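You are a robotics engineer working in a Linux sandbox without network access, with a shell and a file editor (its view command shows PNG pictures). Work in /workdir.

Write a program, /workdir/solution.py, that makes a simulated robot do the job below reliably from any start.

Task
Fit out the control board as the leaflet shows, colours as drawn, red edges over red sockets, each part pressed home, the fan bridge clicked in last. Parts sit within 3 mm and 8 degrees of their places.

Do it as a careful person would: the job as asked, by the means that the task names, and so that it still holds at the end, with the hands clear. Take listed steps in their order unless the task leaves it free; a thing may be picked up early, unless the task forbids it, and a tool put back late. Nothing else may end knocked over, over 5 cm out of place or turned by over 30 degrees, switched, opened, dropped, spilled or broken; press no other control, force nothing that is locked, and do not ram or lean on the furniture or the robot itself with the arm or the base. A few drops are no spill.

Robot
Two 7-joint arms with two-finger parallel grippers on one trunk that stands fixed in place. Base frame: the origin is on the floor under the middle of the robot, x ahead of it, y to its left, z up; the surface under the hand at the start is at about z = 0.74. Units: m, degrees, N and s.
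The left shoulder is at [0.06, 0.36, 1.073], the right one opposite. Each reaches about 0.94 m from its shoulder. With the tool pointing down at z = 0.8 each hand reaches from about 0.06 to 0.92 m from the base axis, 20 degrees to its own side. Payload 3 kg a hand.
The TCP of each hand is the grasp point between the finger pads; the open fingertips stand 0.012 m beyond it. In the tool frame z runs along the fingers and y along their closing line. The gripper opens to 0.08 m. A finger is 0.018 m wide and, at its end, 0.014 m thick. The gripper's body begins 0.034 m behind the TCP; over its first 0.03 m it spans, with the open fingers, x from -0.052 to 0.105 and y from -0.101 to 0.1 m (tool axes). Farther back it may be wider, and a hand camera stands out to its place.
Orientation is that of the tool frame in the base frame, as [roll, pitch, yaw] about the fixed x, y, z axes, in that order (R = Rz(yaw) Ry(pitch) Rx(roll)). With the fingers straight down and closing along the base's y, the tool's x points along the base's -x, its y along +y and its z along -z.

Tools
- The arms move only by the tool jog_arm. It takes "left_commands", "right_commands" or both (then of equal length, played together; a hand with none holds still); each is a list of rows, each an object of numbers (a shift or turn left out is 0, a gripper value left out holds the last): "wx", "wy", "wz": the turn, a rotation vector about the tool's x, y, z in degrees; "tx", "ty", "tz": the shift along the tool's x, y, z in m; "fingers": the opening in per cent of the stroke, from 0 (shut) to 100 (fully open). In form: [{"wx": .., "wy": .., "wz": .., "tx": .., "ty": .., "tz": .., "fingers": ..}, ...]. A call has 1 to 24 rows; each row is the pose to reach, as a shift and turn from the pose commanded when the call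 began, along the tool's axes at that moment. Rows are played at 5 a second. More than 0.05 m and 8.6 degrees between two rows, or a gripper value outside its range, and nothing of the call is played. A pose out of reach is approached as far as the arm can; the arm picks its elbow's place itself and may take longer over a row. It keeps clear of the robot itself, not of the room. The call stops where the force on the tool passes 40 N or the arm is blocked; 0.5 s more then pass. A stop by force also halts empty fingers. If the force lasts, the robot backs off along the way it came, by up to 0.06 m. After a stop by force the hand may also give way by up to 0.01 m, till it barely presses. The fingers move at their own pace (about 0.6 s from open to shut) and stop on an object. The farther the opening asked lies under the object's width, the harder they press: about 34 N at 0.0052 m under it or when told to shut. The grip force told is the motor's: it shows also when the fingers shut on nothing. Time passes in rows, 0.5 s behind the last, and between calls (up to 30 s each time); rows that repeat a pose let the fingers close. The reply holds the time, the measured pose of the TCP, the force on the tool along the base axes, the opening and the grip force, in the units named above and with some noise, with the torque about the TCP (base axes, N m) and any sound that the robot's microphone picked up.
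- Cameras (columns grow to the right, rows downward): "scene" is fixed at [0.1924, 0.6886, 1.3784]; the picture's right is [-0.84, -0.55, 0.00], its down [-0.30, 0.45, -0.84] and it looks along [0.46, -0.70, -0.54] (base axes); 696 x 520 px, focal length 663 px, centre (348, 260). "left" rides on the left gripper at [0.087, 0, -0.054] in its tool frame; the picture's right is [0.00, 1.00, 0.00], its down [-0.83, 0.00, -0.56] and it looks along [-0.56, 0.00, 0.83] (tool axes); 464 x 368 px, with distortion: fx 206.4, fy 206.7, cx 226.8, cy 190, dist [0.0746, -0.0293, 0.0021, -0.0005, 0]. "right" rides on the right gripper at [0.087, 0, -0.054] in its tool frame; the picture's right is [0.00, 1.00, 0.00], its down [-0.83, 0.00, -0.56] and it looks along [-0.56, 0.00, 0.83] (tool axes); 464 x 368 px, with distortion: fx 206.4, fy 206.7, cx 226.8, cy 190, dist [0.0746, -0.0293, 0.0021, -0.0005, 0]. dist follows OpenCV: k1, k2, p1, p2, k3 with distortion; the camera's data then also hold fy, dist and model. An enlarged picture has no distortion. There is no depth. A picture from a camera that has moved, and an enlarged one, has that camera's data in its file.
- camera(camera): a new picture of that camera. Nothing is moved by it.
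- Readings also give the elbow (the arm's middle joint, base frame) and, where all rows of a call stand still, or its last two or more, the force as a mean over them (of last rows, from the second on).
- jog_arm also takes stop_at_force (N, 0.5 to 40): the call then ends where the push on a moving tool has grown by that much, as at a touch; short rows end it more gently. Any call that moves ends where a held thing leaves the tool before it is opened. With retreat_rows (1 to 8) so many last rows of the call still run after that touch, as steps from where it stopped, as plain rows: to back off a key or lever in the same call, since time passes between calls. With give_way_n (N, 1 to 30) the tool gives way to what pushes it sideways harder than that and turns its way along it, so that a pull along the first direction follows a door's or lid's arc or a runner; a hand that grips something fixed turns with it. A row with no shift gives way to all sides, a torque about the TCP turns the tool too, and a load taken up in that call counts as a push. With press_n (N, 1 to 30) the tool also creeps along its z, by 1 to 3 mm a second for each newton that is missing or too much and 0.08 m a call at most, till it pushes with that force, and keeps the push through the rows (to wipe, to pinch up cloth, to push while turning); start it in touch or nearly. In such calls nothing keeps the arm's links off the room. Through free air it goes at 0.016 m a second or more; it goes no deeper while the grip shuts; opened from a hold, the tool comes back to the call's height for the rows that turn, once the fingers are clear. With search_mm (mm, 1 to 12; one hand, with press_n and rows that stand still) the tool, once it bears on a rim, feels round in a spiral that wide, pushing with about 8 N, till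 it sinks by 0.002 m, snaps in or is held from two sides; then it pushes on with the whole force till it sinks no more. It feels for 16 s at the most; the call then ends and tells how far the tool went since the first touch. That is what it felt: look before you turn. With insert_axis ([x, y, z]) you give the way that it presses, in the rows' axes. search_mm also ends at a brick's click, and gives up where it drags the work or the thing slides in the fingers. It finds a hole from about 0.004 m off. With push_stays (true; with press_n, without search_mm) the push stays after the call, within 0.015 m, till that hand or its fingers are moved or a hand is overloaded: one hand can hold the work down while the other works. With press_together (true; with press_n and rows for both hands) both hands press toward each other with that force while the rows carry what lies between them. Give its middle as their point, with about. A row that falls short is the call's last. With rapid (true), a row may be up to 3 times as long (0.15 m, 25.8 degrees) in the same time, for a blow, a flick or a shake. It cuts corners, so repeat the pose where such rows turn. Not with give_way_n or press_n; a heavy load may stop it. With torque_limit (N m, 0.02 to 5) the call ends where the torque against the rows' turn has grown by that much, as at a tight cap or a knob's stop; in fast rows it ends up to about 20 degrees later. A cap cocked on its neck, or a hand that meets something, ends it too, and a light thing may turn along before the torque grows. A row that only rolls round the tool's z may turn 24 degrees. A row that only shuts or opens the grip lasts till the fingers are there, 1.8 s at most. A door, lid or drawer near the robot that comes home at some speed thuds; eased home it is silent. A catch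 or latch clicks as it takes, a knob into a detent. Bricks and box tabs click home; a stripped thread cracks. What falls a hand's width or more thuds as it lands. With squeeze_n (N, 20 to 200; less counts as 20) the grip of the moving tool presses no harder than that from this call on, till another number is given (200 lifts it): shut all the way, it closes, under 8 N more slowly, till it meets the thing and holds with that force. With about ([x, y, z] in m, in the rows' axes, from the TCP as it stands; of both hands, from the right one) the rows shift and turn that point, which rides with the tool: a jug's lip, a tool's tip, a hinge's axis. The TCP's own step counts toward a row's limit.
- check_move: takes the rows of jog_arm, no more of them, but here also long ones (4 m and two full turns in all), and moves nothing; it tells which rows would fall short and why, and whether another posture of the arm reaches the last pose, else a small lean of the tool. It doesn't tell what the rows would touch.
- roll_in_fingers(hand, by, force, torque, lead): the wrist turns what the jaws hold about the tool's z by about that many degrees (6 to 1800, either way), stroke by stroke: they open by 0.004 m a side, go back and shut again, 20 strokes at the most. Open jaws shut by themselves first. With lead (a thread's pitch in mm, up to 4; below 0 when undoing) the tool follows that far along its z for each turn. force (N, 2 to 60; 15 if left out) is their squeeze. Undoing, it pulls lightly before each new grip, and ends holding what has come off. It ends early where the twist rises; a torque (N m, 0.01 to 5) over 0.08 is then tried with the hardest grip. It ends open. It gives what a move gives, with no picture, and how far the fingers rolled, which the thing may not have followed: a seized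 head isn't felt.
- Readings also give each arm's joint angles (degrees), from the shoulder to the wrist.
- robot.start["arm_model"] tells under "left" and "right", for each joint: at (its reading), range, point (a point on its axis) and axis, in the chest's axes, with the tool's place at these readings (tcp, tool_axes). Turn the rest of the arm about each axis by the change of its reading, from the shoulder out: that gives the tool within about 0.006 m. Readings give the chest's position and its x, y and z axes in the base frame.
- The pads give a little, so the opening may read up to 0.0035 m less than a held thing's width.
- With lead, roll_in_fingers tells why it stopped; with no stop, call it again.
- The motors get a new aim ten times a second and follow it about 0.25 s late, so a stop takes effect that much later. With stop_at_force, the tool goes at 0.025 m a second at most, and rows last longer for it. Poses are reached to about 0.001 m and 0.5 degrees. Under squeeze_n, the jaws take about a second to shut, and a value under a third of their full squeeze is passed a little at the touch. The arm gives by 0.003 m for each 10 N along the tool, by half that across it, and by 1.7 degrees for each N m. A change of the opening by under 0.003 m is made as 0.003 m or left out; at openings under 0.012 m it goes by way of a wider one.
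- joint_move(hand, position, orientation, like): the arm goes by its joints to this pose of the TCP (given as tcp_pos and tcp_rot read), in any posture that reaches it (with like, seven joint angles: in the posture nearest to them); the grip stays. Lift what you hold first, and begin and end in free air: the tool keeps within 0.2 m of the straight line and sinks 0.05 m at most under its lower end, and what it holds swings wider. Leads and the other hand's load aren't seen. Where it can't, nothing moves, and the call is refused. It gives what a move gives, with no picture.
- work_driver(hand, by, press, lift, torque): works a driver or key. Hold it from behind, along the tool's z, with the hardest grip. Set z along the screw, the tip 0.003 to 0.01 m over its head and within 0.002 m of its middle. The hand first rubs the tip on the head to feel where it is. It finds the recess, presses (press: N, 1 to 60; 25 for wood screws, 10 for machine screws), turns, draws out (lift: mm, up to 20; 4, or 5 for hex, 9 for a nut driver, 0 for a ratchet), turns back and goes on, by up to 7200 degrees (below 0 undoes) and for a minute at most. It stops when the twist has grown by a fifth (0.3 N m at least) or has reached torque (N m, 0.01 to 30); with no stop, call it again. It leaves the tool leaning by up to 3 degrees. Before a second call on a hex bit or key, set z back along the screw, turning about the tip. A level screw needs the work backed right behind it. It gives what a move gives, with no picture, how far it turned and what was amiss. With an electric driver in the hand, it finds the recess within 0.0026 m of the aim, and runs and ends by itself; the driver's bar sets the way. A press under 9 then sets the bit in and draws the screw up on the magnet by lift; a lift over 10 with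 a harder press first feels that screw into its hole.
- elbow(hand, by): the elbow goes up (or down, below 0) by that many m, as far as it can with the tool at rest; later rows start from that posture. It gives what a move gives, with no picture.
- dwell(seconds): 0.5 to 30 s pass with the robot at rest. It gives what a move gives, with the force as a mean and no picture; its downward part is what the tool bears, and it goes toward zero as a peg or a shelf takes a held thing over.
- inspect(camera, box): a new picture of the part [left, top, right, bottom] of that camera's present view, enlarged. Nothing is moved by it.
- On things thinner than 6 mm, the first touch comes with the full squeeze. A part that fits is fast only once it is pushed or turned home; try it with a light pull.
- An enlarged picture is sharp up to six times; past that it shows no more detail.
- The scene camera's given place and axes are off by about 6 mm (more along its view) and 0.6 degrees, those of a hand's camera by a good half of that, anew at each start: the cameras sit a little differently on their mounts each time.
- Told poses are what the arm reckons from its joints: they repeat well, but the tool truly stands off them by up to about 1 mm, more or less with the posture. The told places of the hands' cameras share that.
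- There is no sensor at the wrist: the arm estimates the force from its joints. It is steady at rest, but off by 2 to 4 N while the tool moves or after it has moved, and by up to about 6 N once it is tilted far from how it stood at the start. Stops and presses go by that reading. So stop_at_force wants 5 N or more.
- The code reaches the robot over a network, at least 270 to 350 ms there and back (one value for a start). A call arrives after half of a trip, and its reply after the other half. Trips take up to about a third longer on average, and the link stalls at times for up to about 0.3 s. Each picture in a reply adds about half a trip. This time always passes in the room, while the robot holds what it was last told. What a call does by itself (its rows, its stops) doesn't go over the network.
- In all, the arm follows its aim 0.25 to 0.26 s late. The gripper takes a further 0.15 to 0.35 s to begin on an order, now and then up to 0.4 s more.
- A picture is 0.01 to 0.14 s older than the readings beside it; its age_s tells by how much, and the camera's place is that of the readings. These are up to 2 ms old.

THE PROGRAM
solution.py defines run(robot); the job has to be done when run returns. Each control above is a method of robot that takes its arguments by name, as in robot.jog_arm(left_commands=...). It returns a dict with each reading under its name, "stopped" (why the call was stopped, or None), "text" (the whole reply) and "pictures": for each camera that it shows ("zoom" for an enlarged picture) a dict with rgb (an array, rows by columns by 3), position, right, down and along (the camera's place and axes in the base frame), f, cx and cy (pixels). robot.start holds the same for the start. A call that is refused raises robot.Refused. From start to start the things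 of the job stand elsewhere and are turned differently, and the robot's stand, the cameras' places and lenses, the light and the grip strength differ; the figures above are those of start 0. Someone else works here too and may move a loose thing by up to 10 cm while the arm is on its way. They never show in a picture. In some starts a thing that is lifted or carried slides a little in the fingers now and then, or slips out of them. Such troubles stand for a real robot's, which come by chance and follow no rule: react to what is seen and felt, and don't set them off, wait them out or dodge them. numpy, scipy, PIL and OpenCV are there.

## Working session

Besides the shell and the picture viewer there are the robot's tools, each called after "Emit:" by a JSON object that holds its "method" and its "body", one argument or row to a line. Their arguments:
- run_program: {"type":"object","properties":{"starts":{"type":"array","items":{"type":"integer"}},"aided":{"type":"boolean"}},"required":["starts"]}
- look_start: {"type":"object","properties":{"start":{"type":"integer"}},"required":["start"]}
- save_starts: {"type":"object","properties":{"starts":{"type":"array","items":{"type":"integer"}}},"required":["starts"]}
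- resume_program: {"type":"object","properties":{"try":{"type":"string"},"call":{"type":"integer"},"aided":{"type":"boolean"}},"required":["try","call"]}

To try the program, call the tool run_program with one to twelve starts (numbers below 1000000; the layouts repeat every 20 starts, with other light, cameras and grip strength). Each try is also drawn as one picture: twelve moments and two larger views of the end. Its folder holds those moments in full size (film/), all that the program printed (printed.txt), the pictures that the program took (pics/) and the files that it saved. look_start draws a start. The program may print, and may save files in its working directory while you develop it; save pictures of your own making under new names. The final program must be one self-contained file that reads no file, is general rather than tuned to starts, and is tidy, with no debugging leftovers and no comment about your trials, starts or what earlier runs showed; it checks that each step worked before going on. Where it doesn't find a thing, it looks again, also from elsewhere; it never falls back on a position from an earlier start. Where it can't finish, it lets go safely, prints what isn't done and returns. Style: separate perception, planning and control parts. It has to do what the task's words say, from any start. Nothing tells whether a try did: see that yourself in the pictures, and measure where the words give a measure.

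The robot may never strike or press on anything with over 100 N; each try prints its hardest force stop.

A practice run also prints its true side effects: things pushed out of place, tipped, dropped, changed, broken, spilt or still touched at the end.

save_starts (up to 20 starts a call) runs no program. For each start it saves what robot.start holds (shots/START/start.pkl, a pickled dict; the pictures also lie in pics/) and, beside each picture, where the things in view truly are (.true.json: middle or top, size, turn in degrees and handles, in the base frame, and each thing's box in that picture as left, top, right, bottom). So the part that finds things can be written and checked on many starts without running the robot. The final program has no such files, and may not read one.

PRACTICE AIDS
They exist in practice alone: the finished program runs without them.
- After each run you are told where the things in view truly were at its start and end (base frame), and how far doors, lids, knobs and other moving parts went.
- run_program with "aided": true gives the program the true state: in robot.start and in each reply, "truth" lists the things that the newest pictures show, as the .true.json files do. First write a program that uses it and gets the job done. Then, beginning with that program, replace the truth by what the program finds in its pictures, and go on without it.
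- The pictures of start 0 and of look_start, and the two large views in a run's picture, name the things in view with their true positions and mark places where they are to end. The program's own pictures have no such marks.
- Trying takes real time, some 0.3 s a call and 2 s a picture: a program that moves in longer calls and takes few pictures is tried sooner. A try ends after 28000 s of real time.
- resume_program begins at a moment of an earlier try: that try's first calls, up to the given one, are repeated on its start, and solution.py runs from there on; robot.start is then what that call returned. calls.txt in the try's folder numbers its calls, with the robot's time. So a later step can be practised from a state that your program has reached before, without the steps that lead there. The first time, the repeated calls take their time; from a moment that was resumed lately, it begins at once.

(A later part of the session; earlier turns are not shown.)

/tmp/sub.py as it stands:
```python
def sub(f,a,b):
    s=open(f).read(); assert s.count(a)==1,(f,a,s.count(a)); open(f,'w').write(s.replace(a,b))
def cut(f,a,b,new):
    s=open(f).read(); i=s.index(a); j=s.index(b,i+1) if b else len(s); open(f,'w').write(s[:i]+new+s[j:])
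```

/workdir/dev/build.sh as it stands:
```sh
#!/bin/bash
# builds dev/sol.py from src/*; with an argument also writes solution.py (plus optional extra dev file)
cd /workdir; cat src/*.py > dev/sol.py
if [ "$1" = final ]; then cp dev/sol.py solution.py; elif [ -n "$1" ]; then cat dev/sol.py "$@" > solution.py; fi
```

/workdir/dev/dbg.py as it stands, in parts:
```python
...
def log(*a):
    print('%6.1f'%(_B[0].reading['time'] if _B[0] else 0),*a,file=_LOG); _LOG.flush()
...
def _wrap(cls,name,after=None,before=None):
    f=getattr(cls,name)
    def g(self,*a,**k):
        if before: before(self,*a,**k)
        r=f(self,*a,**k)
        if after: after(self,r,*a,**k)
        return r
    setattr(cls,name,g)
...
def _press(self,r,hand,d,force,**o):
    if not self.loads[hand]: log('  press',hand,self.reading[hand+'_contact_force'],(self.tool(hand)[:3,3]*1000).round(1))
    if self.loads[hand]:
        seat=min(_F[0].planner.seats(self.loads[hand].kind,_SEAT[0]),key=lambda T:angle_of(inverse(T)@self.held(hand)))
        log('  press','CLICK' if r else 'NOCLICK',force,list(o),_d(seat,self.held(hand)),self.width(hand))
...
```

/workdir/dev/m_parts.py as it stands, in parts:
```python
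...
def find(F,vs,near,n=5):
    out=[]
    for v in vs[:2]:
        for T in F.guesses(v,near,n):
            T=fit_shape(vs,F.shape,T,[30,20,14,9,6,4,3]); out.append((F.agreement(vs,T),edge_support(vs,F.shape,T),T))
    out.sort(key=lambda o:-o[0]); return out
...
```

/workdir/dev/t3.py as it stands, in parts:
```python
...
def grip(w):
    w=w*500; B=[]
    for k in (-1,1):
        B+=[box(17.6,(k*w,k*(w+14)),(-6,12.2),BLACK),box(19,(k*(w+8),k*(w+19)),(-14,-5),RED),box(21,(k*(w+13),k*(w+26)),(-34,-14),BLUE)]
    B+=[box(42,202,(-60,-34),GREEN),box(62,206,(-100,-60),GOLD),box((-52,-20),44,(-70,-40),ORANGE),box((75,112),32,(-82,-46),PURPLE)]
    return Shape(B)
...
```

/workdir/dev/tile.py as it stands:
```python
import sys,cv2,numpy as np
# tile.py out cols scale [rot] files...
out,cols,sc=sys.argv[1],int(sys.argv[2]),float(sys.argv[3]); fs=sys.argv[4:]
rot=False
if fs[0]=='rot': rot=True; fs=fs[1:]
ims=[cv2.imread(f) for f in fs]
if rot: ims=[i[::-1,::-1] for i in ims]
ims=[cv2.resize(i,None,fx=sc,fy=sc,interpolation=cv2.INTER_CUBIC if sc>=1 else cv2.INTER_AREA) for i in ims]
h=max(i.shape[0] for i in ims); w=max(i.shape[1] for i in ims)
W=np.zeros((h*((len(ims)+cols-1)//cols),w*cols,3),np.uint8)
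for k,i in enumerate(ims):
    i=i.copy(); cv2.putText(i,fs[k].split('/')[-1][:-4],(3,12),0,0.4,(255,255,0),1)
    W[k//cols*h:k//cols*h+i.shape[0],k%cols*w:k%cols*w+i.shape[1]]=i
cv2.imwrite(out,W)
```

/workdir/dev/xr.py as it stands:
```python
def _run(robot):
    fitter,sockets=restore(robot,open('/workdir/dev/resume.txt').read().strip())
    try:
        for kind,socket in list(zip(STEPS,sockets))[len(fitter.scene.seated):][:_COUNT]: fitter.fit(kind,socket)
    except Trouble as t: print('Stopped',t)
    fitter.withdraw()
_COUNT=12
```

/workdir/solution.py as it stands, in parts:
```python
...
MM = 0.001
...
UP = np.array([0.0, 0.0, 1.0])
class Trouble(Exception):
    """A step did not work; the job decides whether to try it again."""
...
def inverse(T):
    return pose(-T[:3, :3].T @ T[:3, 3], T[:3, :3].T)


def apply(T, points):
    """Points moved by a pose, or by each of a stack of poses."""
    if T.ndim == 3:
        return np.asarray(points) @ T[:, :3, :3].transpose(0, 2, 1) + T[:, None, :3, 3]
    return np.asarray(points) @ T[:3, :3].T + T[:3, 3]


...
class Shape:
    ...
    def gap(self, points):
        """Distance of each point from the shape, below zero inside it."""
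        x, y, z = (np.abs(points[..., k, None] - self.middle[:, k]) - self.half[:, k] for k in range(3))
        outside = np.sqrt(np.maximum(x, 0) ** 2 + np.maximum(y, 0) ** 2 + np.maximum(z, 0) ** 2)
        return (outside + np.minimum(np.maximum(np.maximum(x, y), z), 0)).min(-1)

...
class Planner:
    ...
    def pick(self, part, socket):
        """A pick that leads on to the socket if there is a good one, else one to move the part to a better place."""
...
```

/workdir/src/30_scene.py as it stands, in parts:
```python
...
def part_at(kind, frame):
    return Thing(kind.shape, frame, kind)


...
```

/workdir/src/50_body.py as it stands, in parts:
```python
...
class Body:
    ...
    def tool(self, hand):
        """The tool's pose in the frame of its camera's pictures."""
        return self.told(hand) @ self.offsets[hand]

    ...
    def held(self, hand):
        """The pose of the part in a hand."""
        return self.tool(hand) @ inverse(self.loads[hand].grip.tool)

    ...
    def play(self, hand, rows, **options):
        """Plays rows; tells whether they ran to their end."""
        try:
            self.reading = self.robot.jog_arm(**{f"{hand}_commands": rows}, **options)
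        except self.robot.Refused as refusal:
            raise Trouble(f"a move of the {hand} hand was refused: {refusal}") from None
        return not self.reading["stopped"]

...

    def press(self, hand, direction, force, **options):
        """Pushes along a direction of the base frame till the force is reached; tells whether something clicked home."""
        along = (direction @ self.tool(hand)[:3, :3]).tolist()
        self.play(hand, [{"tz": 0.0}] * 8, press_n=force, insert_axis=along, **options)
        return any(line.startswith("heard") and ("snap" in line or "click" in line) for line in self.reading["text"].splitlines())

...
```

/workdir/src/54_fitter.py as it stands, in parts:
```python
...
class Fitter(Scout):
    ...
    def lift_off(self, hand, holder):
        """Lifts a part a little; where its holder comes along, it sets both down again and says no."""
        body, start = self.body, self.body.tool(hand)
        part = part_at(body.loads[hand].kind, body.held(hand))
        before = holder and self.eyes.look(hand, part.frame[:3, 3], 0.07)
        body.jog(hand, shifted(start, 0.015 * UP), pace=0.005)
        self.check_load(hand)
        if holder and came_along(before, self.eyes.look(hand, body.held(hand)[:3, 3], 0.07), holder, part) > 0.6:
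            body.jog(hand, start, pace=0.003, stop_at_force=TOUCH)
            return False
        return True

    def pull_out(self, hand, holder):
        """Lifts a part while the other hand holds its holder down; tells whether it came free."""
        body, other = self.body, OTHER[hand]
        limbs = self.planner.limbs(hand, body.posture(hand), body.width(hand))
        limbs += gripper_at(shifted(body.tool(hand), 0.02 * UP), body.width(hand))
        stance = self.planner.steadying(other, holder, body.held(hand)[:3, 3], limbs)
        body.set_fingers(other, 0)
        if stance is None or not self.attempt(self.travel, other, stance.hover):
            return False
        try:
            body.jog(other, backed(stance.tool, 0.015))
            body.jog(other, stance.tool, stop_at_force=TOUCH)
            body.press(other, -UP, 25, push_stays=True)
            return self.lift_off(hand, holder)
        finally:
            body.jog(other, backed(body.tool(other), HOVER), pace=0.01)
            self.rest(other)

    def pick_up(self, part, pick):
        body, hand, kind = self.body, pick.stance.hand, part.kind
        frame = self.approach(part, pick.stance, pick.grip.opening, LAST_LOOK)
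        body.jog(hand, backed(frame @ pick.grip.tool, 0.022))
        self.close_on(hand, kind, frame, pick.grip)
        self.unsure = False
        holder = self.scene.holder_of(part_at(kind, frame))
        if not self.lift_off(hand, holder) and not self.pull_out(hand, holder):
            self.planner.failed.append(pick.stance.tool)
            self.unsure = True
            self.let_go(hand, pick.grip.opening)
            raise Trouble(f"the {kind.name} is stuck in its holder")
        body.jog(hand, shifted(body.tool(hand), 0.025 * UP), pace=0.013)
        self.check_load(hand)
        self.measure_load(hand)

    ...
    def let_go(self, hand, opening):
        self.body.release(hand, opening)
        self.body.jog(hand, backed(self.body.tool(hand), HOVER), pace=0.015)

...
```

View /workdir/v/a.png

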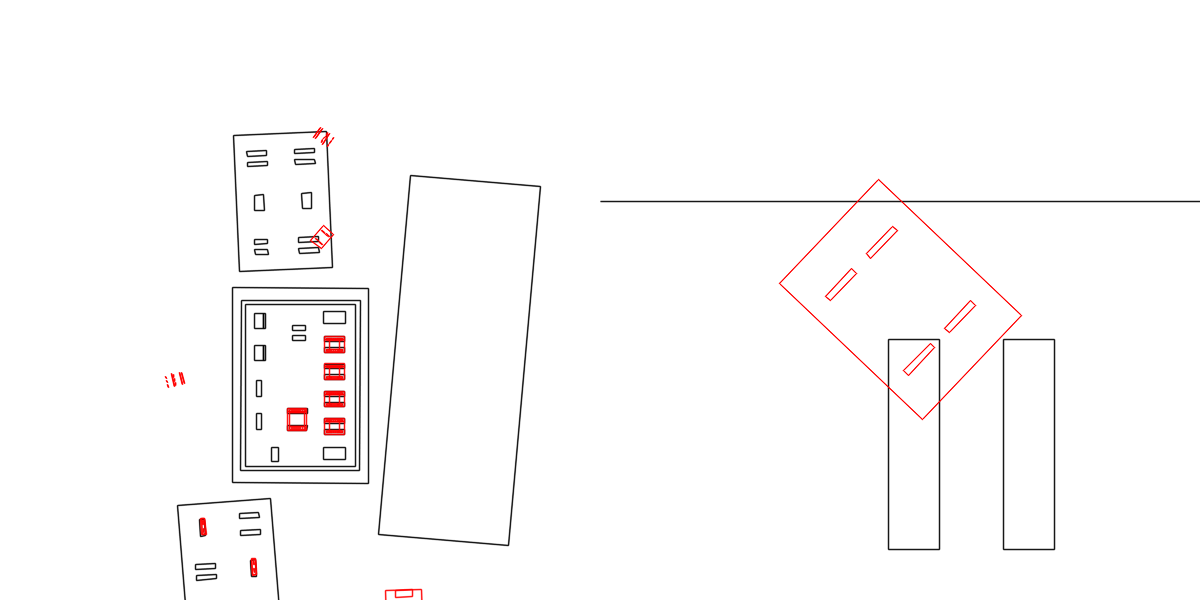

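```bash
cd /workdir; cat > /tmp/e1.py <<'E'
import sys; sys.path.insert(0,'/tmp'); from sub import *
f='src/54_fitter.py'
cut(f,"    def pull_out(self, hand, holder):","    def pick_up(self",'''    def work_loose(self, hand, holder):
        """Turns a part that sticks askew in its holder square with it, bearing on it so that the holder stays put."""
        body = self.body
        point, askew = wedge(holder, part_at(body.loads[hand].kind, body.held(hand)))
        body.press(hand, -UP, 12)
        body.press(hand, -UP, 12, degrees=askew, point=point)

''')
sub(f,'''        if not self.lift_off(hand, holder) and not self.pull_out(hand, holder):
            self.planner.failed.append(pick.stance.tool)
            self.unsure = True
            self.let_go(hand, pick.grip.opening)
            raise Trouble(f"the {kind.name} is stuck in its holder")
''','''        if not self.lift_off(hand, holder):
            self.work_loose(hand, holder)
            if not self.lift_off(hand, holder):
                self.planner.failed.append(pick.stance.tool)
                self.unsure = True
                self.let_go(hand, pick.grip.opening)
                raise Trouble(f"the {kind.name} is stuck in its holder")
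''')
sub(f,"holder, part) > 0.6:","holder, part) > 0.25:")
f='src/50_body.py'
sub(f,'''    def press(self, hand, direction, force, **options):
        """Pushes along a direction of the base frame till the force is reached; tells whether something clicked home."""
        along = (direction @ self.tool(hand)[:3, :3]).tolist()
        self.play(hand, [{"tz": 0.0}] * 8, press_n=force, insert_axis=along, **options)
''','''    def press(self, hand, direction, force, degrees=0, point=None, **options):
        """Pushes along a direction of the base frame till the force is reached; tells whether something clicked home."""
        along = (direction @ self.tool(hand)[:3, :3])
        rows = [{"tz": 0.0}] * 8
        if degrees:
            rows = [dict(zip(("wx", "wy", "wz"), (along * degrees * n / 16).tolist())) for n in range(1, 17)]
            options["about"] = apply(inverse(self.tool(hand)), point).tolist()
        self.play(hand, rows, press_n=force, insert_axis=along.tolist(), **options)
''')
f='src/30_scene.py'
open(f,'a').write('''

def wedge(holder, part):
    """Where a part sticks in a holder, and by how many degrees it is turned against it."""
    relative = inverse(holder.frame) @ part.frame
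    skin = part.shape.skin(2 * MM)
    gaps = holder.shape.gap(apply(relative, skin))
    yaw = np.degrees(np.arctan2(relative[1, 0], relative[0, 0]))
    return apply(part.frame, skin[gaps < gaps.min() + MM].mean(0)), (yaw + 90) % 180 - 90
''')
E
python /tmp/e1.py; cat /tmp/sub.py
sed -i '/_wrap(Planner,.steadying/d' dev/dbg.py
cat >> dev/dbg.py <<'E'
_wrap(Fitter,'work_loose',lambda self,r,h,holder: log('LOOSE',wedge(holder,part_at(self.body.loads[h].kind,self.body.held(h))),self.body.reading[h+'_contact_force'],self.body.reading[h+'_ft_torque']))
E
sed -i 's/^_COUNT=12/_COUNT=1/' dev/xr.py; echo 021_start40/st_0777.7.pkl > dev/resume.txt; ls runs/021_start40/st_07*; dev/build.sh dev/dbg.py dev/xr.py; grep -n "^def run\|_run" solution.py
```

```text
def sub(f,a,b):
    s=open(f).read(); assert s.count(a)==1,(f,a,s.count(a)); open(f,'w').write(s.replace(a,b))
def cut(f,a,b,new):
    s=open(f).read(); i=s.index(a); j=s.index(b,i+1) if b else len(s); open(f,'w').write(s[:i]+new+s[j:])
runs/021_start40/st_0710.7.pkl
runs/021_start40/st_0738.9.pkl
runs/021_start40/st_0757.3.pkl
runs/021_start40/st_0777.7.pkl
runs/021_start40/st_0796.4.pkl
2397:def run(robot):
2545:_run=run
2546:def run(robot):
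2551:    try: _run(_Proxy(robot,robot.start))
2555:def _run(robot):
```

Emit:
{"method": "resume_program", "body": {
  "try": "021_start40",
  "call": 342,
  "aided": true
}}

```text
start 40: the program crashed; ended at 803 s after 13 calls; force stops 0; side effects: cb relay is still touched; picture: runs/022_start40/film.png
truly, at the start (base frame, m): stepper driver middle [0.811, 0.308, 0.749], turned 140.0 degrees; terminal plug middle [0.711, 0.244, 0.751], turned 55.0 degrees; relay middle [0.71, 0.125, 0.762], turned -131.0 degrees; stepper driver middle [0.508, 0.162, 0.749], turned -142.0 degrees; terminal plug middle [0.538, -0.042, 0.747], turned -77.0 degrees; stepper driver middle [0.587, 0.024, 0.749], turned -85.0 degrees; blade fuse middle [0.57, -0.216, 0.756], turned -86.0 degrees; stepper driver middle [0.738, -0.17, 0.752], turned -94.0 degrees; firmware stick middle [0.578, -0.319, 0.766], turned -86.0 degrees; radio module middle [0.674, -0.393, 0.75], turned -67.0 degrees; blade fuse middle [0.63, -0.263, 0.756], turned -86.0 degrees; fan bridge middle [0.808, -0.375, 0.763], turned -89.0 degrees; parts holder middle [0.602, -0.266, 0.748], turned -86.0 degrees; parts holder middle [0.665, 0.167, 0.746], turned -88.0 degrees
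truly, at the end (base frame, m): stepper driver middle [0.725, -0.066, 0.771], turned -90.0 degrees; terminal plug middle [0.709, 0.243, 0.751], turned 56.0 degrees; relay middle [0.711, 0.124, 0.762], turned -131.0 degrees; stepper driver middle [0.725, -0.002, 0.771], turned -90.0 degrees; terminal plug middle [0.538, -0.042, 0.747], turned -77.0 degrees; stepper driver middle [0.725, -0.034, 0.771], turned -90.0 degrees; blade fuse middle [0.57, -0.216, 0.756], turned -86.0 degrees; stepper driver middle [0.725, -0.098, 0.771], turned -90.0 degrees; firmware stick middle [0.578, -0.319, 0.766], turned -86.0 degrees; radio module middle [0.681, -0.09, 0.769], turned -90.0 degrees; blade fuse middle [0.63, -0.263, 0.756], turned -86.0 degrees; fan bridge middle [0.808, -0.375, 0.763], turned -89.0 degrees; parts holder middle [0.665, 0.167, 0.746], turned -88.0 degrees; leaflet middle [0.889, -0.022, 0.873], turned -95.0 degrees; parts holder middle [0.602, -0.266, 0.748], turned -86.0 degrees
Traceback (most recent call last):
  File "solution.py", line 2551, in run
    try: _run(_Proxy(robot,robot.start))
         ~~~~^^^^^^^^^^^^^^^^^^^^^^^^^^^
  File "solution.py", line 2558, in _run
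    for kind,socket in list(zip(STEPS,sockets))[len(fitter.scene.seated):][:_COUNT]: fitter.fit(kind,socket)
                                                                                     ~~~~~~~~~~^^^^^^^^^^^^^
  File "solution.py", line 2376, in fit
    troubles += not self.attempt(self.advance, kind, socket)
                    ~~~~~~~~~~~~^^^^^^^^^^^^^^^^^^^^^^^^^^^^
  File "solution.py", line 2366, in attempt
    action(*arguments)
    ~~~~~~^^^^^^^^^^^^
  File "solution.py", line 2435, in g
    r=f(self,*a,**k)
  File "solution.py", line 2350, in advance
    return self.fetch(kind, socket)
           ~~~~~~~~~~^^^^^^^^^^^^^^
  File "solution.py", line 2344, in fetch
    action(part, way)
    ~~~~~~^^^^^^^^^^^
  File "solution.py", line 2435, in g
    r=f(self,*a,**k)
  File "solution.py", line 2229, in pick_up
    self.work_loose(hand, holder)
    ~~~~~~~~~~~~~~~^^^^^^^^^^^^^^
  File "solution.py", line 2435, in g
    r=f(self,*a,**k)
  File "solution.py", line 2218, in work_loose
    body.press(hand, -UP, 12)
    ~~~~~~~~~~^^^^^^^^^^^^^^^
  File "solution.py", line 2436, in g
    if after: after(self,r,*a,**k)
              ~~~~~^^^^^^^^^^^^^^^
  File "solution.py", line 2497, in _press
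    seat=min(_F[0].planner.seats(self.loads[hand].kind,_SEAT[0]),key=lambda T:angle_of(inverse(T)@self.held(hand)))
             ~~~~~~~~~~~~~~~~~~~^^^^^^^^^^^^^^^^^^^^^^^^^^^^^^^^
  File "solution.py", line 1546, in seats
    frame = self.scene.socket(socket)
  File "solution.py", line 1006, in socket
    name, x, y = BOARD_SOCKETS[number]
                 ~~~~~~~~~~~~~^^^^^^^^
TypeError: list indices must be integers or slices, not NoneType
```

```bash
cd /workdir; python - <<'E'
import sys; sys.path.insert(0,'/tmp'); from sub import *
sub('dev/dbg.py',"    if not self.loads[hand]: log('  press',hand,self.reading[hand+'_contact_force'],(self.tool(hand)[:3,3]*1000).round(1))\n    if self.loads[hand]:",
"    if force<20: log('  press',hand,self.reading[hand+'_contact_force'],self.reading[hand+'_ft_torque'],(self.tool(hand)[:3,3]*1000).round(1),self.reading[hand+'_tcp_rot'],self.reading['stopped'],self.reading['text'][:self.reading['text'].find('time:')])\n    else:")
E
dev/build.sh dev/dbg.py dev/xr.py
```

```text
(no output)
```

Emit:
{"method": "resume_program", "body": {
  "try": "021_start40",
  "call": 342,
  "aided": true
}}

```text
start 40: the program ran to its end; ended at 1360 s after 259 calls; force stops 0; side effects: none; picture: runs/023_start40/film.png
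truly, at the start (base frame, m): stepper driver middle [0.811, 0.308, 0.749], turned 140.0 degrees; terminal plug middle [0.711, 0.244, 0.751], turned 55.0 degrees; relay middle [0.71, 0.125, 0.762], turned -131.0 degrees; stepper driver middle [0.508, 0.162, 0.749], turned -142.0 degrees; terminal plug middle [0.538, -0.042, 0.747], turned -77.0 degrees; stepper driver middle [0.587, 0.024, 0.749], turned -85.0 degrees; blade fuse middle [0.57, -0.216, 0.756], turned -86.0 degrees; stepper driver middle [0.738, -0.17, 0.752], turned -94.0 degrees; firmware stick middle [0.578, -0.319, 0.766], turned -86.0 degrees; radio module middle [0.674, -0.393, 0.75], turned -67.0 degrees; blade fuse middle [0.63, -0.263, 0.756], turned -86.0 degrees; fan bridge middle [0.808, -0.375, 0.763], turned -89.0 degrees; parts holder middle [0.602, -0.266, 0.748], turned -86.0 degrees; parts holder middle [0.665, 0.167, 0.746], turned -88.0 degrees
truly, at the end (base frame, m): stepper driver middle [0.725, -0.066, 0.771], turned -90.0 degrees; terminal plug middle [0.693, 0.244, 0.747], turned 43.0 degrees; relay middle [0.736, 0.31, 0.762], turned 179.0 degrees; stepper driver middle [0.821, 0.002, 0.75], turned -98.0 degrees; terminal plug middle [0.538, -0.042, 0.747], turned -77.0 degrees; stepper driver middle [0.725, -0.034, 0.771], turned -91.0 degrees; blade fuse middle [0.57, -0.216, 0.756], turned -86.0 degrees; stepper driver middle [0.725, -0.098, 0.771], turned -90.0 degrees; firmware stick middle [0.578, -0.319, 0.766], turned -86.0 degrees; radio module middle [0.681, -0.09, 0.769], turned -90.0 degrees; blade fuse middle [0.63, -0.263, 0.756], turned -86.0 degrees; fan bridge middle [0.808, -0.375, 0.763], turned -89.0 degrees; parts holder middle [0.602, -0.266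, 0.748], turned -86.0 degrees
Trouble: the relay is stuck in its holder.
Trouble: the relay did not click home.
Trouble: the relay did not click home.
Trouble: the relay did not click home.
Trouble: the relay did not click home.
Trouble: the relay did not click home.
Trouble: the relay did not click home.
Trouble: the relay did not click home.
Trouble: the relay did not click home.
Trouble: the relay did not click home.
Trouble: the relay did not click home.
Trouble: the relay did not click home.
Trouble: the relay did not click home.
Trouble: the relay did not click home.
Stopped the relay could not be fitted
```

```bash
cd /workdir; head -30 runs/023_start40/log.txt | cut -c1-330; cd runs/023_start40; python ../../dev/tile.py /workdir/v/a.png 1 0.8 $(ls o*_lift.jpg | head -3)
```

```text
 781.3 PICK relay left w21.9 lean0 own0 m1.24 at [ 0.   0.  24.4] close [1. 0. 0.]
 790.9   conf OK o001 s0.94 c0.98 [-0.2  0.  -0.1] [ 0.1 -0.  -0.1] T err [-1.2 -1.   0.1] tilt 0/0
 795.9    shut left 0.021
 795.9   closed left 0.021 37.2 [0.3, 1.2, -1.2]
 797.8   along o002 relay 0.50
 802.7   press left [-4.5, 2.2, 10.3] [-0.38, 0.1, 0.01] [709.5 123.3 777.7] [-179.7, -0.7, 138.7] None 
 806.7   press left [0.9, 3.2, 7.8] [-0.22, -0.33, -0.29] [709.7 130.5 777.2] [-179.5, -0.2, -178.1] None 
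 806.7 LOOSE (array([0.7 , 0.12, 0.75]), np.float64(-0.4667595152347417)) [0.9, 3.2, 7.8] [-0.22, -0.33, -0.29]
 808.8    jog short left [3.1 1.2 8.2] [-0.5  0.3 -0.3]
 808.8   along o003 relay 0.79
 814.3 PRINT Trouble: the relay is stuck in its holder.
 814.3 SURVEY 1
 848.8   identify o004_id relay [-179.   24.   21.] T err [-0.9 -0.3 -0.1] tilt 0/0
 856.9   identify o005_id terminal plug [-296.   10.    7.] T err [-0.4 -1.3  0.3] tilt 90/90
 856.9 surveyed; missing [] holders 2 leaflet [-38. 109.   0.]
 856.9 PICK relay left w15.9 lean0 own0 m1.24 at [-0.   0.  22.9] close [ 0. -1.  0.]
 863.8   conf OK o006 s0.95 c0.99 [-0.1  0.   0.1] [-0.1 -0.  -0. ] T err [-1.  -0.3  0. ] tilt 0/0
 868.9    shut left 0.0154
 868.9   closed left 0.0154 37.3 [-1.4, 1.1, 0.9]
 870.8   along o007 relay 0.02
 872.5   hand OK o008 s0.94 c0.95 [ 0.3 -0.3 -0.1] [-0.  -0.1 -0.3] T err [-0.5 -0.7  0.5] tilt 0/0
 872.5 SEAT left 5
 876.4   hand OK o009 s0.93 c0.92 [-0.  0.  0.] [ 0.2 -0.   0.2] T err [-1.  -0.4  0.4] tilt 0/0
 876.4   board o010_board False s0.33
 895.9   press NOCLICK 25 ['search_mm'] [ 0.3  4.2 12. ] [ 1.  -0.4  0.8] 0.0154
 897.7    jog short left [-2.3 -2.   3.9] [-0.1 -0.  -0.4]
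 898.9   hand OK o011 s0.91 c0.92 [-0.1  0.1 -0.1] [ 0.1 -0.1 -0.1] T err [-1.2 -0.2  0.2] tilt 0/0
 898.9 PRINT Trouble: the relay did not click home.
 898.9 SEAT left 5
 902.0   hand OK o012 s0.88 c0.93 [0.2 0.  0.4] [0.1 0.5 0.1] T err [-0.9 -0.5  0.6] tilt 0/1
```

View /workdir/v/a.png

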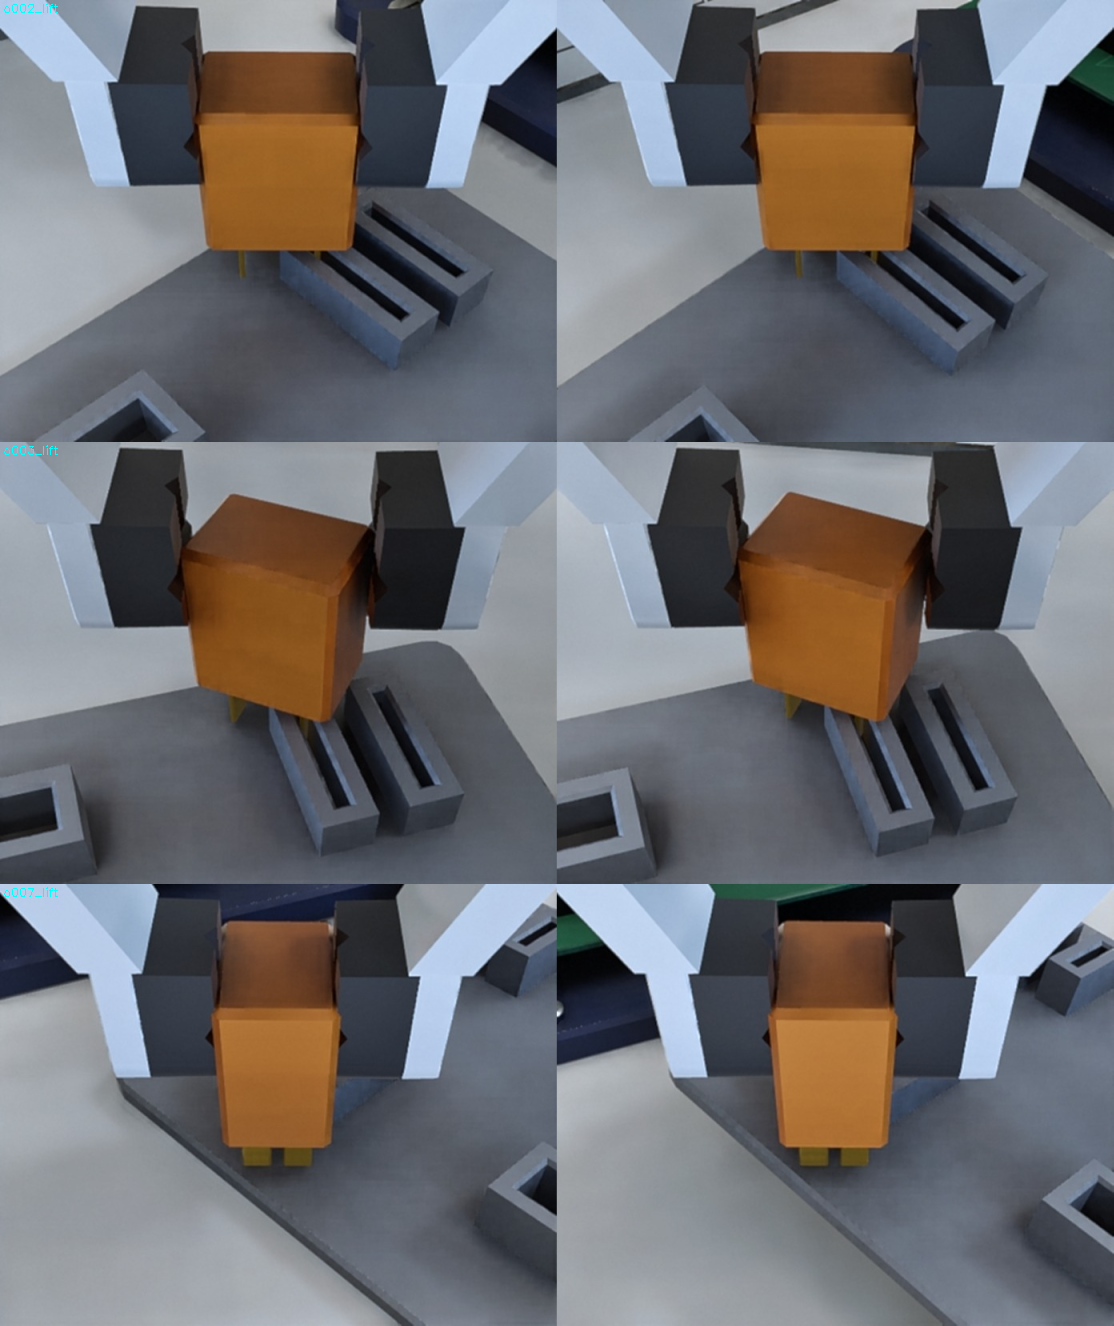

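```bash
cd /workdir; cat src/42_room.py; sed -n 1,135p src/20_view.py; grep -n "def lattice" -A8 src/*.py
```

```text
# ======================================================================================
# Planning: room to move
# ======================================================================================

def clearance(things, points, radii=0.0, enough=0.03):
    """For each row of spheres, the least distance to any of the things, up to enough."""
    radii = np.broadcast_to(radii, points.shape[1])
    least = np.full(len(points), enough)
    if len(points) == 0:
        return least
    low, high = points.min(0) - radii[:, None] - enough, points.max(0) + radii[:, None] + enough
    for thing in things:
        corners = apply(thing.frame, thing.shape.corners)
        some = np.flatnonzero(((high > corners.min(0)) & (low < corners.max(0))).all(1))
        if len(some):
            local = apply(inverse(thing.frame), points[:, some])
            outside = np.maximum(np.abs(local - thing.shape.centre) - (thing.shape.high - thing.shape.centre), 0)
            rows, columns = np.nonzero(np.linalg.norm(outside, axis=2) - radii[some] < least[:, None])
            np.minimum.at(least, rows, thing.shape.gap(local[rows, columns]) - radii[some][columns])
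    return least


def finger_skin(boxes, spacing):
    """Points on the shut fingers, and the way that each moves as they open."""
    points = [Shape([piece]).skin(spacing) for piece in boxes]
    sides = np.repeat(np.sign(boxes[:, 1]), [len(some) for some in points])
    return np.concatenate(points), np.outer(sides, [0, 0.5, 0])


PALM_SKIN = PALM.skin(13 * MM)
FINGER_SKIN, TIP_SKIN = finger_skin(fingers(0).boxes, 4.5 * MM), finger_skin(fingers(0).boxes[::3], 6.2 * MM)


def finger_clearance(things, tools, openings, skin=FINGER_SKIN, enough=5 * MM):
    return clearance(things, apply(tools, skin[0] + skin[1] * np.reshape(openings, (-1, 1, 1))), 0, enough)


def gripper_clearance(things, tools, openings, enough=5 * MM):
    """For each pose of a gripper, its distance from the things; the palm is kept farther off than the fingers."""
    return np.minimum(finger_clearance(things, tools, openings, enough=enough),
                      clearance(things, apply(tools, PALM_SKIN), 3 * MM, enough))


def comfort(gap):
    """The worth of a gap: nothing is lost where it is wide, and all where it is too tight."""
    return np.where(gap < 1.2 * MM, -np.inf, -0.8 * ramp(gap, 4.5 * MM, 1.2 * MM) ** 2)


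# ======================================================================================
# Planning: grips
# ======================================================================================

@dataclass(eq=False)
class Grip:
    """The tool's pose in the frame of a part, the width between the pads there, and how good the hold is."""
    tool: np.ndarray
    width: float
    merit: float = 0.0

    @property
    def opening(self):
        return float(opening_for(self.width))


def opening_for(width):
    return np.maximum(width + 7 * MM, 14 * MM)


def on_pad(x, z):
    return (np.abs(x) < 7.6 * MM) & (z > -4 * MM) & (z < 11 * MM)


def grips_across(kind, hold, axis):
    """All ways to close the fingers square on two faces of one box of a part."""
    middle, half = hold[:3], hold[3:6]
    ticks = [[0] if k == axis else np.arange(-h + 0.4 * MM, h, 0.8 * MM) for k, h in enumerate(half)]
    face = np.stack(np.meshgrid(*ticks), -1).reshape(-1, 3)
    skin = kind.shape.skin(1.5 * MM) - middle
    wider = skin[np.abs(skin[:, axis]) > half[axis] + 0.7 * MM]
    places = np.stack(np.meshgrid(np.arange(-12, 13, 2), [0], np.arange(-26, 11, 1.5)), -1).reshape(-1, 3) * MM
    closing = np.eye(3)[axis]
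    for degrees in range(0, 360, 15):
        rotation = axes(closing, np.roll(closing, 1)) @ turn("y", degrees)
        area = 0.64 * on_pad(*((face @ rotation)[:, k] - places[:, k, None] for k in (0, 2))).sum(1)
        x, z = ((wider @ rotation)[:, k] - places[:, k, None] for k in (0, 2))
        in_the_way = ((np.abs(x) < 10.8 * MM) & (z < FINGERTIP + 2 * MM)).any(1)
        too_deep = (skin @ rotation)[:, 2].min() - places[:, 2] < -28 * MM
        for n in np.flatnonzero((area > 8) & ~in_the_way & ~too_deep):
            tool = pose(middle + rotation @ places[n], rotation)
            off_centre = abs((tool[:3, 3] - kind.shape.centre) @ rotation[:, 0])
            yield tool, 2 * half[axis], np.sqrt(min(area[n], 120) / 120) - 12 * off_centre


@functools.cache
def square_grips(kind):
    """Tool poses, widths and merits of all grips that lie flat on a part."""
    found = [grip for hold in kind.holds for axis in range(3) if 2 * hold[3 + axis] < STROKE - 12 * MM
             for grip in grips_across(kind, hold, axis)]
    return tuple(map(np.array, zip(*found)))


def rough_grips(part):
    """The same for grips from about above that need not lie flat; none bears on a pin or a blade."""
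    solid = Shape(part.shape.boxes[part.shape.half.min(1) > 0.5 * MM])
    skin, found = part.shape.skin(part.shape.radius / 12), []
    firm, skin = solid.gap(skin) < 0.1 * MM, skin - part.shape.centre
    for yaw, tilt, lean in itertools.product(range(0, 180, 10), (0, -15, 15, -30, 30), (0, -8, 8, -16, 16, -24, 24)):
        rotation = part.frame[:3, :3].T @ turn("z", yaw) @ DOWN @ turn("yx", (tilt, lean))
        askew = np.degrees(np.arccos(min(np.abs(rotation[:, 1]).max(), 1)))
        x, y, z = (skin @ rotation).T
        for aside, back in itertools.product(np.array([0, -3, 3]) * MM, np.arange(2, 16, 3) * MM) if askew < 36 else ():
            between = (np.abs(x - aside) < 9.5 * MM) & (z + back < FINGERTIP + MM)
            touched = on_pad(x - aside, z + back) & firm
            if touched.sum() < 20:
                continue
            low, high = y[between].min(), y[between].max()
            missed = max(y[touched].min() - low, high - y[touched].max())
            if missed < 2 * MM and high - low < STROKE - 12 * MM:
                tool = pose(part.shape.centre + rotation @ [aside, (low + high) / 2, -back], rotation)
                flaws = (askew / 30) ** 2 + 40 * (back + abs(aside)) + 200 * missed
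                found.append((tool, high - low, 0.6 - flaws))
    return tuple(map(np.array, zip(*found)))


def best_of_each(keys, scores):
    """The numbers of the best among those with like keys, the best first."""
    order = np.argsort(-scores)[:np.isfinite(scores).sum()]
    if len(order) == 0:
        return order
    return order[np.sort(np.unique(np.rint(keys[order]).astype(int), axis=0, return_index=True)[1])]


def turn_keys(tools):
    return 20 * np.reshape(tools[:, :3, :3], (len(tools), 9))


def lean_of(tools):
    """How far tools point away from straight down, in degrees."""
    return np.degrees(np.arccos(np.clip(-tools[..., 2, 2], -1, 1)))


def seen_from(frame, things):
    return [Thing(thing.shape, inverse(frame) @ thing.frame) for thing in things]


def clear_grips(grips, rate, things):
    """The best grips of each orientation and depth that keep clear of things given in the part's frame.

    rate(tools) gives what each pose is worth besides its hold and its room.
    """
    tools, widths, merits = grips
    merits = merits + rate(tools)
    tools, widths, merits = (values[np.isfinite(merits)] for values in (tools, widths, merits))
    depths = (tools[:, :3, 3] * tools[:, :3, 2]).sum(1)
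    chosen = best_of_each(np.column_stack([turn_keys(tools), depths / (2.2 * MM), widths / (4 * MM)]),
                          merits + comfort(finger_clearance(things, tools, opening_for(widths), TIP_SKIN)))
    tools = np.concatenate([tools[chosen], tools[chosen] @ HALF_TURN])
    widths, merits = np.tile(widths[chosen], 2), np.tile(merits[chosen], 2)
    merits = merits + comfort(np.minimum(finger_clearance(things, tools, widths),
                                         gripper_clearance(things, tools, opening_for(widths))))
    return [Grip(tools[n], widths[n], merits[n]) for n in np.argsort(-merits) if np.isfinite(merits[n])]


def unlike(grips, scores=None):
    """The best grip of each orientation, the best first."""
    scores = np.array([grip.merit for grip in grips] if scores is None else scores)
    return best_of_each(turn_keys(np.reshape([grip.tool for grip in grips], (-1, 4, 4))), scores)

# ======================================================================================
# Perception: pictures and colours
# ======================================================================================

def ramp(value, zero, one):
    return np.clip((value - zero) / (one - zero), 0, 1)


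def colour_maps(rgb):
    """For each pixel, how well it agrees with each of the named colours (0 to 1)."""
    hsv = cv2.cvtColor(rgb, cv2.COLOR_RGB2HSV)
    hue, saturation, value = hsv[..., 0], hsv[..., 1], hsv[..., 2]
    vivid = ramp(saturation, 0.28, 0.48) * ramp(saturation * value, 0.02, 0.06)
    warm = ramp(saturation, 0.36, 0.56) * ramp(saturation * value, 0.03, 0.08)

    def band(middle, width, fade):
        return ramp(np.abs((hue - middle + 180) % 360 - 180), width + fade, width)

    maps = np.zeros(rgb.shape[:2] + (len(COLOURS),), np.float32)
    maps[..., BLUE] = vivid * band(222, 20, 14)
    maps[..., GREEN] = vivid * band(132, 35, 20)
    maps[..., RED] = vivid * band(355, 14, 8)
    maps[..., ORANGE] = warm * band(22, 9, 8)
    maps[..., GOLD] = warm * band(46, 14, 8)
    maps[..., PURPLE] = vivid * band(275, 22, 14)
    coloured = maps.max(2)
    maps[..., BLACK] = (1 - coloured) * ramp(value, 0.48, 0.28)
    maps[..., PALE] = (1 - coloured) * ramp(value, 0.10, 0.24)
    maps[..., NONE] = 1 - coloured
    return maps


class View:
    """A picture without distortion, with the pose of its camera."""

    def __init__(self, picture, correction=None, balance=(1, 1, 1)):
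        rgb = np.asarray(picture["rgb"])
        self.open = np.ones(rgb.shape[:2], np.float32)
        self.f, self.centre = picture["f"], np.array([picture["cx"], picture["cy"]]) - 0.5
        if picture.get("dist") is not None:
            lens = np.array([[self.f, 0, self.centre[0]], [0, picture["fy"], self.centre[1]], [0, 0, 1]])
            plain = lens.copy()
            plain[1, 1] = self.f
            rgb, inside = (cv2.undistort(image, lens, np.asarray(picture["dist"], float), None, plain)
                           for image in (rgb, self.open))
            self.open = cv2.erode(np.float32(inside > 0.99), np.ones((3, 3)))
        self.rgb = rgb.astype(np.float32) / 255 * np.float32(balance)
        self.size = np.array(rgb.shape[1::-1])
        self.told = pose(picture["position"], axes(picture["down"], picture["along"]))
        self.camera = self.told if correction is None else self.told @ correction
        self.colours = colour_maps(cv2.GaussianBlur(self.rgb, (0, 0), 0.8))
        self.expected = np.zeros_like(self.colours)
        self.hidden_by = []
        self._blurred = {}

    def blurred(self, sigma):
        if sigma not in self._blurred:
            self._blurred[sigma] = cv2.GaussianBlur(np.sqrt(self.rgb), (0, 0), sigma)
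        return self._blurred[sigma]

    def pixels(self, points, frame=None):
        """Where points lie in the picture; they are given in the base frame or in that of a thing."""
        local = apply(inverse(self.camera) @ (np.eye(4) if frame is None else frame), points)
        return local[..., :2] / np.maximum(local[..., 2:], 1e-4) * self.f + self.centre

    def rays(self, pixels):
        flat = (np.asarray(pixels, float) - self.centre) / self.f
        return np.concatenate([flat, np.ones_like(flat[..., :1])], -1) @ self.camera[:3, :3].T

    def on_level(self, pixels, height):
        rays = self.rays(pixels)
        return self.camera[:3, 3] + rays * (height - self.camera[2, 3]) / np.minimum(rays[..., 2:], -1e-3)

    def inside(self, pixels, margin=0):
        return ((pixels >= margin) & (pixels <= self.size - 1 - margin)).all(-1)

    def cast(self, shape, frame, pixels):
        back = inverse(frame)
        return shape.cast(apply(back, self.camera[:3, 3]), self.rays(pixels) @ back[:3, :3].T)

    def silhouette(self, shape, frame, grow=0.0):
        """For each pixel, the number of the last box of the shape that covers it, or -1."""
        numbers = np.full(self.open.shape, -1, np.int32)
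        signs = np.array(list(itertools.product((-1, -0.5, 0, 0.5, 1), repeat=3)))
        to_camera = inverse(self.camera) @ frame
        for number, (middle, half) in enumerate(zip(shape.middle, shape.half)):
            points = middle + signs * (half + grow)
            points = points[apply(to_camera, points)[:, 2] > 0.015]
            if len(points) > 2:
                cv2.fillConvexPoly(numbers, cv2.convexHull(np.rint(self.pixels(points, frame)).astype(np.int32)), number)
        return numbers

    def expect(self, shape, frame, grow, colours=ANY_COLOUR, painted=False):
        """Notes a known thing, so that its colours are not taken for those of another.

        These colours may show all over it; if it is painted, also the colour of each box on that box.
        """
        numbers = self.silhouette(shape, frame)
        size = 2 * int(grow * self.f / distance(apply(frame, shape.centre), self.camera[:3, 3]) + 1.5) + 1
        areas = [(shape.colour[numbers] == colour, [colour] if colour else ANY_COLOUR) for colour in set(shape.colour) if painted]
        for area, layers in areas + [(True, colours)]:
            rows, columns = np.nonzero(cv2.dilate(np.uint8(area & (numbers >= 0)), np.ones((size, size), np.uint8)))
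            self.expected[rows[:, None], columns[:, None], layers] = 1
        self.hidden_by.append((shape, frame))

    def block(self, shape, frame):
        """Notes a piece of the robot that hides what is behind it."""
        self.open[self.silhouette(shape, frame, 0.5 * MM) >= 0] = 0
        self.hidden_by.append((shape, frame))

    def cover(self, pixels):
        """Depth of the nearest thing that is known to stand in the view."""
        depth = np.full(len(pixels), np.inf)
        rays = unit(self.rays(pixels))
        for shape, frame in self.hidden_by:
            near = np.linalg.norm(np.cross(rays, apply(frame, shape.centre) - self.camera[:3, 3]), axis=1) < shape.radius
            if near.any():
                depth[near] = np.minimum(depth[near], self.cast(shape, frame, pixels[near])[0])
        return depth


def sample(image, pixels):
    """Values of an image at a two-dimensional array of places."""
    places = np.ascontiguousarray(pixels, np.float32)
    if image.ndim == 2 or image.shape[2] <= 4:
        return cv2.remap(image, places, None, cv2.INTER_LINEAR, borderMode=cv2.BORDER_REPLICATE)
    at = np.clip(np.rint(places).astype(int), 0, np.array(image.shape[1::-1]) - 1)
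    return image[at[..., 1], at[..., 0]]


# ======================================================================================
# Perception: fitting shapes to edges
# ======================================================================================

src/26_layout.py:7:def lattice(x, y, z, step):
src/26_layout.py-8-    """Points over a level rectangle; all in mm."""
src/26_layout.py-9-    ticks = [np.linspace(low, high, int((high - low) / step) + 2) for low, high in (x, y)]
src/26_layout.py-10-    return np.stack(np.meshgrid(*ticks, [z]), -1).reshape(-1, 3) * MM
src/26_layout.py-11-
src/26_layout.py-12-
src/26_layout.py-13-def across_rim(width, depth, z, apart):
src/26_layout.py-14-    """Pairs of points just inside and just outside the rim of a level rectangle; all in mm."""
src/26_layout.py-15-    half = np.array([width, depth, 0]) * MM / 2
```

```bash
cd /workdir; cat src/52_scout.py
```

```text
# ======================================================================================
# Control: getting about and looking round
# ======================================================================================

class Scout:
    """Carries the hands from place to place, and their cameras to whatever has to be found."""

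    def __init__(self, robot):
        self.body, self.scene = Body(robot), Scene()
        self.eyes, self.planner = Eyes(self.body, self.scene), Planner(self.body.arms, self.scene)
        for hand in HANDS:
            self.eyes.balances[hand] = white_balance(View(robot.start["pictures"][hand]))
        self.surveys, self.unsure = 0, True

    def check_load(self, hand):
        load = self.body.loads[hand]
        if load and self.body.width(hand) < load.reading - min(4 * MM, 0.5 * load.reading):
            if self.body.width(hand) < 2 * MM:
                self.body.loads[hand], self.unsure = None, True
                raise Trouble(f"the {load.kind.name} slipped out of the fingers")
            load.reading = self.body.width(hand)

    def travel(self, hand, posture):
        body, other = self.body, OTHER[hand]
        limbs = self.planner.limbs(other, body.posture(other), body.width(other))
        limbs += [part_at(body.loads[other].kind, body.held(other))] if body.loads[other] else []
        for attempt in range(3):
            routes = self.planner.routes(hand, body.posture(hand), posture, body.width(hand), body.loads[hand], limbs)
            stops = next(itertools.islice(routes, attempt, None), None)
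            arrived = stops is not None and all(body.swing(hand, stop) for stop in stops)
            self.check_load(hand)
            if arrived:
                return
        raise Trouble(f"no free way for the {hand} hand")

    def rest(self, hand):
        if np.abs(self.body.posture(hand) - self.planner.rests[hand]).max() > 0.25:
            self.travel(hand, self.planner.rests[hand])

    def go_alone(self, hand, posture):
        self.rest(OTHER[hand])
        self.travel(hand, posture)

    def open_wide(self, hand):
        if self.body.loads[hand] is None and self.body.width(hand) < 0.9 * STROKE:
            self.body.set_fingers(hand, STROKE)

    def look_at(self, hand, point, ways, size=None, known=()):
        """A picture of a point, taken in the first of the ways that is free."""
        found = self.planner.viewpoints(hand, point, ways)
        if not found:
            raise Trouble("no place to look from")
        self.go_alone(hand, found[0][0])
        self.open_wide(hand)
        return self.eyes.look(hand, None if size is None else point, size, known)

    def over_board(self, x, y):
        return apply(self.scene.board.frame, [x, y, 0.035])

    def find_board(self):
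        for hand in HANDS:
            self.rest(hand)
        for hand, x, y in (("right", 0.59, -0.1), ("left", 0.59, 0.12), ("right", 0.68, -0.25), ("left", 0.5, 0)):
            view = self.look_at(hand, np.array([x, y, TABLE]), [(0, 0, 0.44)])
            frame, clearness = find_board([view])
            if clearness > 0.4:
                self.scene.board = Thing(board_shape(), frame)
                self.eyes.place_leaflet([view])
                return
        raise Trouble("the board is nowhere to be seen")

    def calibrate(self, hand):
        """Finds how the hand's camera sits, from the board's level top and the hand's own pads."""
        board, levels = self.scene.board, []
        for yaw in (-70, 70):
            view = self.look_at(hand, self.over_board(0, -0.01), [(yaw, 0, 0.22), (yaw * 0.7, 0, 0.27)], 0.2)
            frame, seen = fit_shape([view], board.shape, find_board([view], board.frame)[0], (20, 12, 8, 5, 3, 2))
            if edge_support([view], board.shape, seen)[0] > 0.7 and angle_between(frame[:3, 2], UP) < 2:
                levels.append((view, frame))
        for tilt in (10, 25, 0):
            tool = pose([0.45, SIDE[hand] * 0.38, 1.03], turn("y", tilt) @ DOWN)
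            self.travel(hand, self.planner.stances(hand, [tool], [])[0].posture)
            views, openings = [], []
            for opening, size in ((0.012, 0.04), (0.04, 0.064), (STROKE, 0.095)):
                self.body.set_fingers(hand, opening)
                views.append(self.eyes.plain(hand, self.body.tool(hand)[:3, 3], size))
                openings.append(self.body.width(hand))
            correction = calibrate_camera(views, openings, levels)
            if correction is not None:
                self.eyes.corrections[hand] = correction
                return
        raise Trouble(f"the {hand} camera does not show its own finger pads")

    def read_board(self):
        """Measures the board, and gives the socket for each step."""
        for yaw in (0, 12, -12):
            view = self.look_at("right", self.over_board(0, 0), [(yaw, 12, 0.22), (yaw, 5, 0.27)], 0.2)
            self.scene.board.frame = find_board([view], self.scene.board.frame)[0]
            frame = self.eyes.fit_board(view)
            if frame is not None:
                self.scene.board.frame = frame
                sockets = self.eyes.read_board(view)
                self.scene.board.frame = pose([*frame[:2, 3], TABLE], axes(frame[:3, 1], UP))
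                return sockets
        raise Trouble("the board could not be measured")

    def wide_views(self):
        """Pictures of the whole table top; each survey takes them from other places."""
        yaw, aside = ((0, 0), (30, 0.05), (-30, -0.05), (60, -0.1), (-60, 0.1))[self.surveys % 5]
        views = {}
        for hand, name, x, y, tilt, away in (("left", "left", -0.26, 0.08, 10, 0.32), ("left", "left", -0.26, -0.08, 10, 0.32),
                                             ("right", "middle", 0, -0.04, 0, 0.38), ("right", "middle", 0, 0.06, 0, 0.33),
                                             ("right", "right", 0.26, 0.08, 10, 0.32), ("right", "right", 0.26, -0.08, 10, 0.32)):
            ways = [(yaw, tilt, away), (yaw, tilt, away + 0.06), (0, 0, away + 0.06)]
            if self.planner.viewpoints(hand, self.over_board(x + aside, y), ways):
                views.setdefault(name, []).append(self.look_at(hand, self.over_board(x + aside, y), ways))
        return views

    def examine(self, point, kinds):
        """Looks closely at a place from two sides; gives the part that lies there, or None."""
        away, size = (0.22, 0.19) if kinds == [BRIDGE] else (0.17, 0.06)
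        yaws = np.roll([-35, 35, 0, -70, 70, -110, 110], -2 * self.surveys)
        ways = [(yaw, tilt, away + farther) for tilt, farther in ((0, 0), (15, 0.03), (-10, 0.08)) for yaw in yaws]
        for hand in sorted(HANDS, key=lambda hand: SIDE[hand] * (self.scene.board.frame[1, 3] - point[1])):
            found = self.planner.viewpoints(hand, point, ways)
            views, aims = [], []
            for posture, _ in found[:1] + [way for way in found if abs(way[1] - found[0][1]) > 50][:1]:
                self.go_alone(hand, posture)
                self.open_wide(hand)
                view, point = self.eyes.centred(hand, point, size)
                if view is None:
                    return None
                views, aims = views + [view], aims + [point]
            if views:
                return self.eyes.identify(views, aims, kinds)
        return None

    def missing(self):
        """The kinds of the parts that are not accounted for."""
        kinds = list(STEPS)
        for thing in self.scene.loose + self.scene.seated + [load for load in self.body.loads.values() if load]:
            kinds.remove(thing.kind)
        return kinds

    def follow_up(self, views):
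        """Examines what the views show and nothing known accounts for, while a part is missing."""
        scene, tried = self.scene, []
        for view in views:
            self.eyes.note(view, scene.things())
        while self.missing() and len(tried) < 30:
            patches = [patch for view in views for patch in sightings(view) if scene.on_table(patch.point)
                       and (patch.vivid > 15e-6 or not scene.on_board(patch.point))
                       and all(distance(patch.point, point) > 0.012 for point in tried)]
            if not patches:
                break
            patch = max(patches, key=lambda patch: (patch.vivid > 15e-6, patch.point[1] < scene.board.frame[1, 3],
                                                    patch.vivid))
            large = patch.length > 0.06 and patch.areas[ORANGE] > 600e-6
            kinds = [kind for kind in set(self.missing()) if (kind is BRIDGE) == large]
            tried.append(patch.point)
            raised = 0.012 * large + PCB_TOP * MM * scene.on_board(patch.point)
            part = self.examine(patch.point + raised * UP, kinds) if kinds else None
            if part:
                scene.loose.append(part)
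                for view in views:
                    self.eyes.note(view, [part])

    def survey(self):
        """Looks the table over, then the board, and measures every part there that is not known yet."""
        named = self.wide_views()
        views = sum(named.values(), [])
        self.eyes.place_leaflet(named.get("middle", []))
        self.eyes.place_holders(named)
        self.scene.loose = [part for part in self.scene.loose if still_there(views, part)]
        self.follow_up(views)
        for hand in HANDS:
            ways = [(yaw * SIDE[hand], 15, away) for yaw in np.roll([40, -20, 70], self.surveys) for away in (0.27, 0.33)]
            point = self.over_board(-0.05 * SIDE[hand], 0.01)
            if self.missing() and self.planner.viewpoints(hand, point, ways):
                self.follow_up([self.look_at(hand, point, ways, 0.22)])
        self.surveys, self.unsure = self.surveys + 1, False
```

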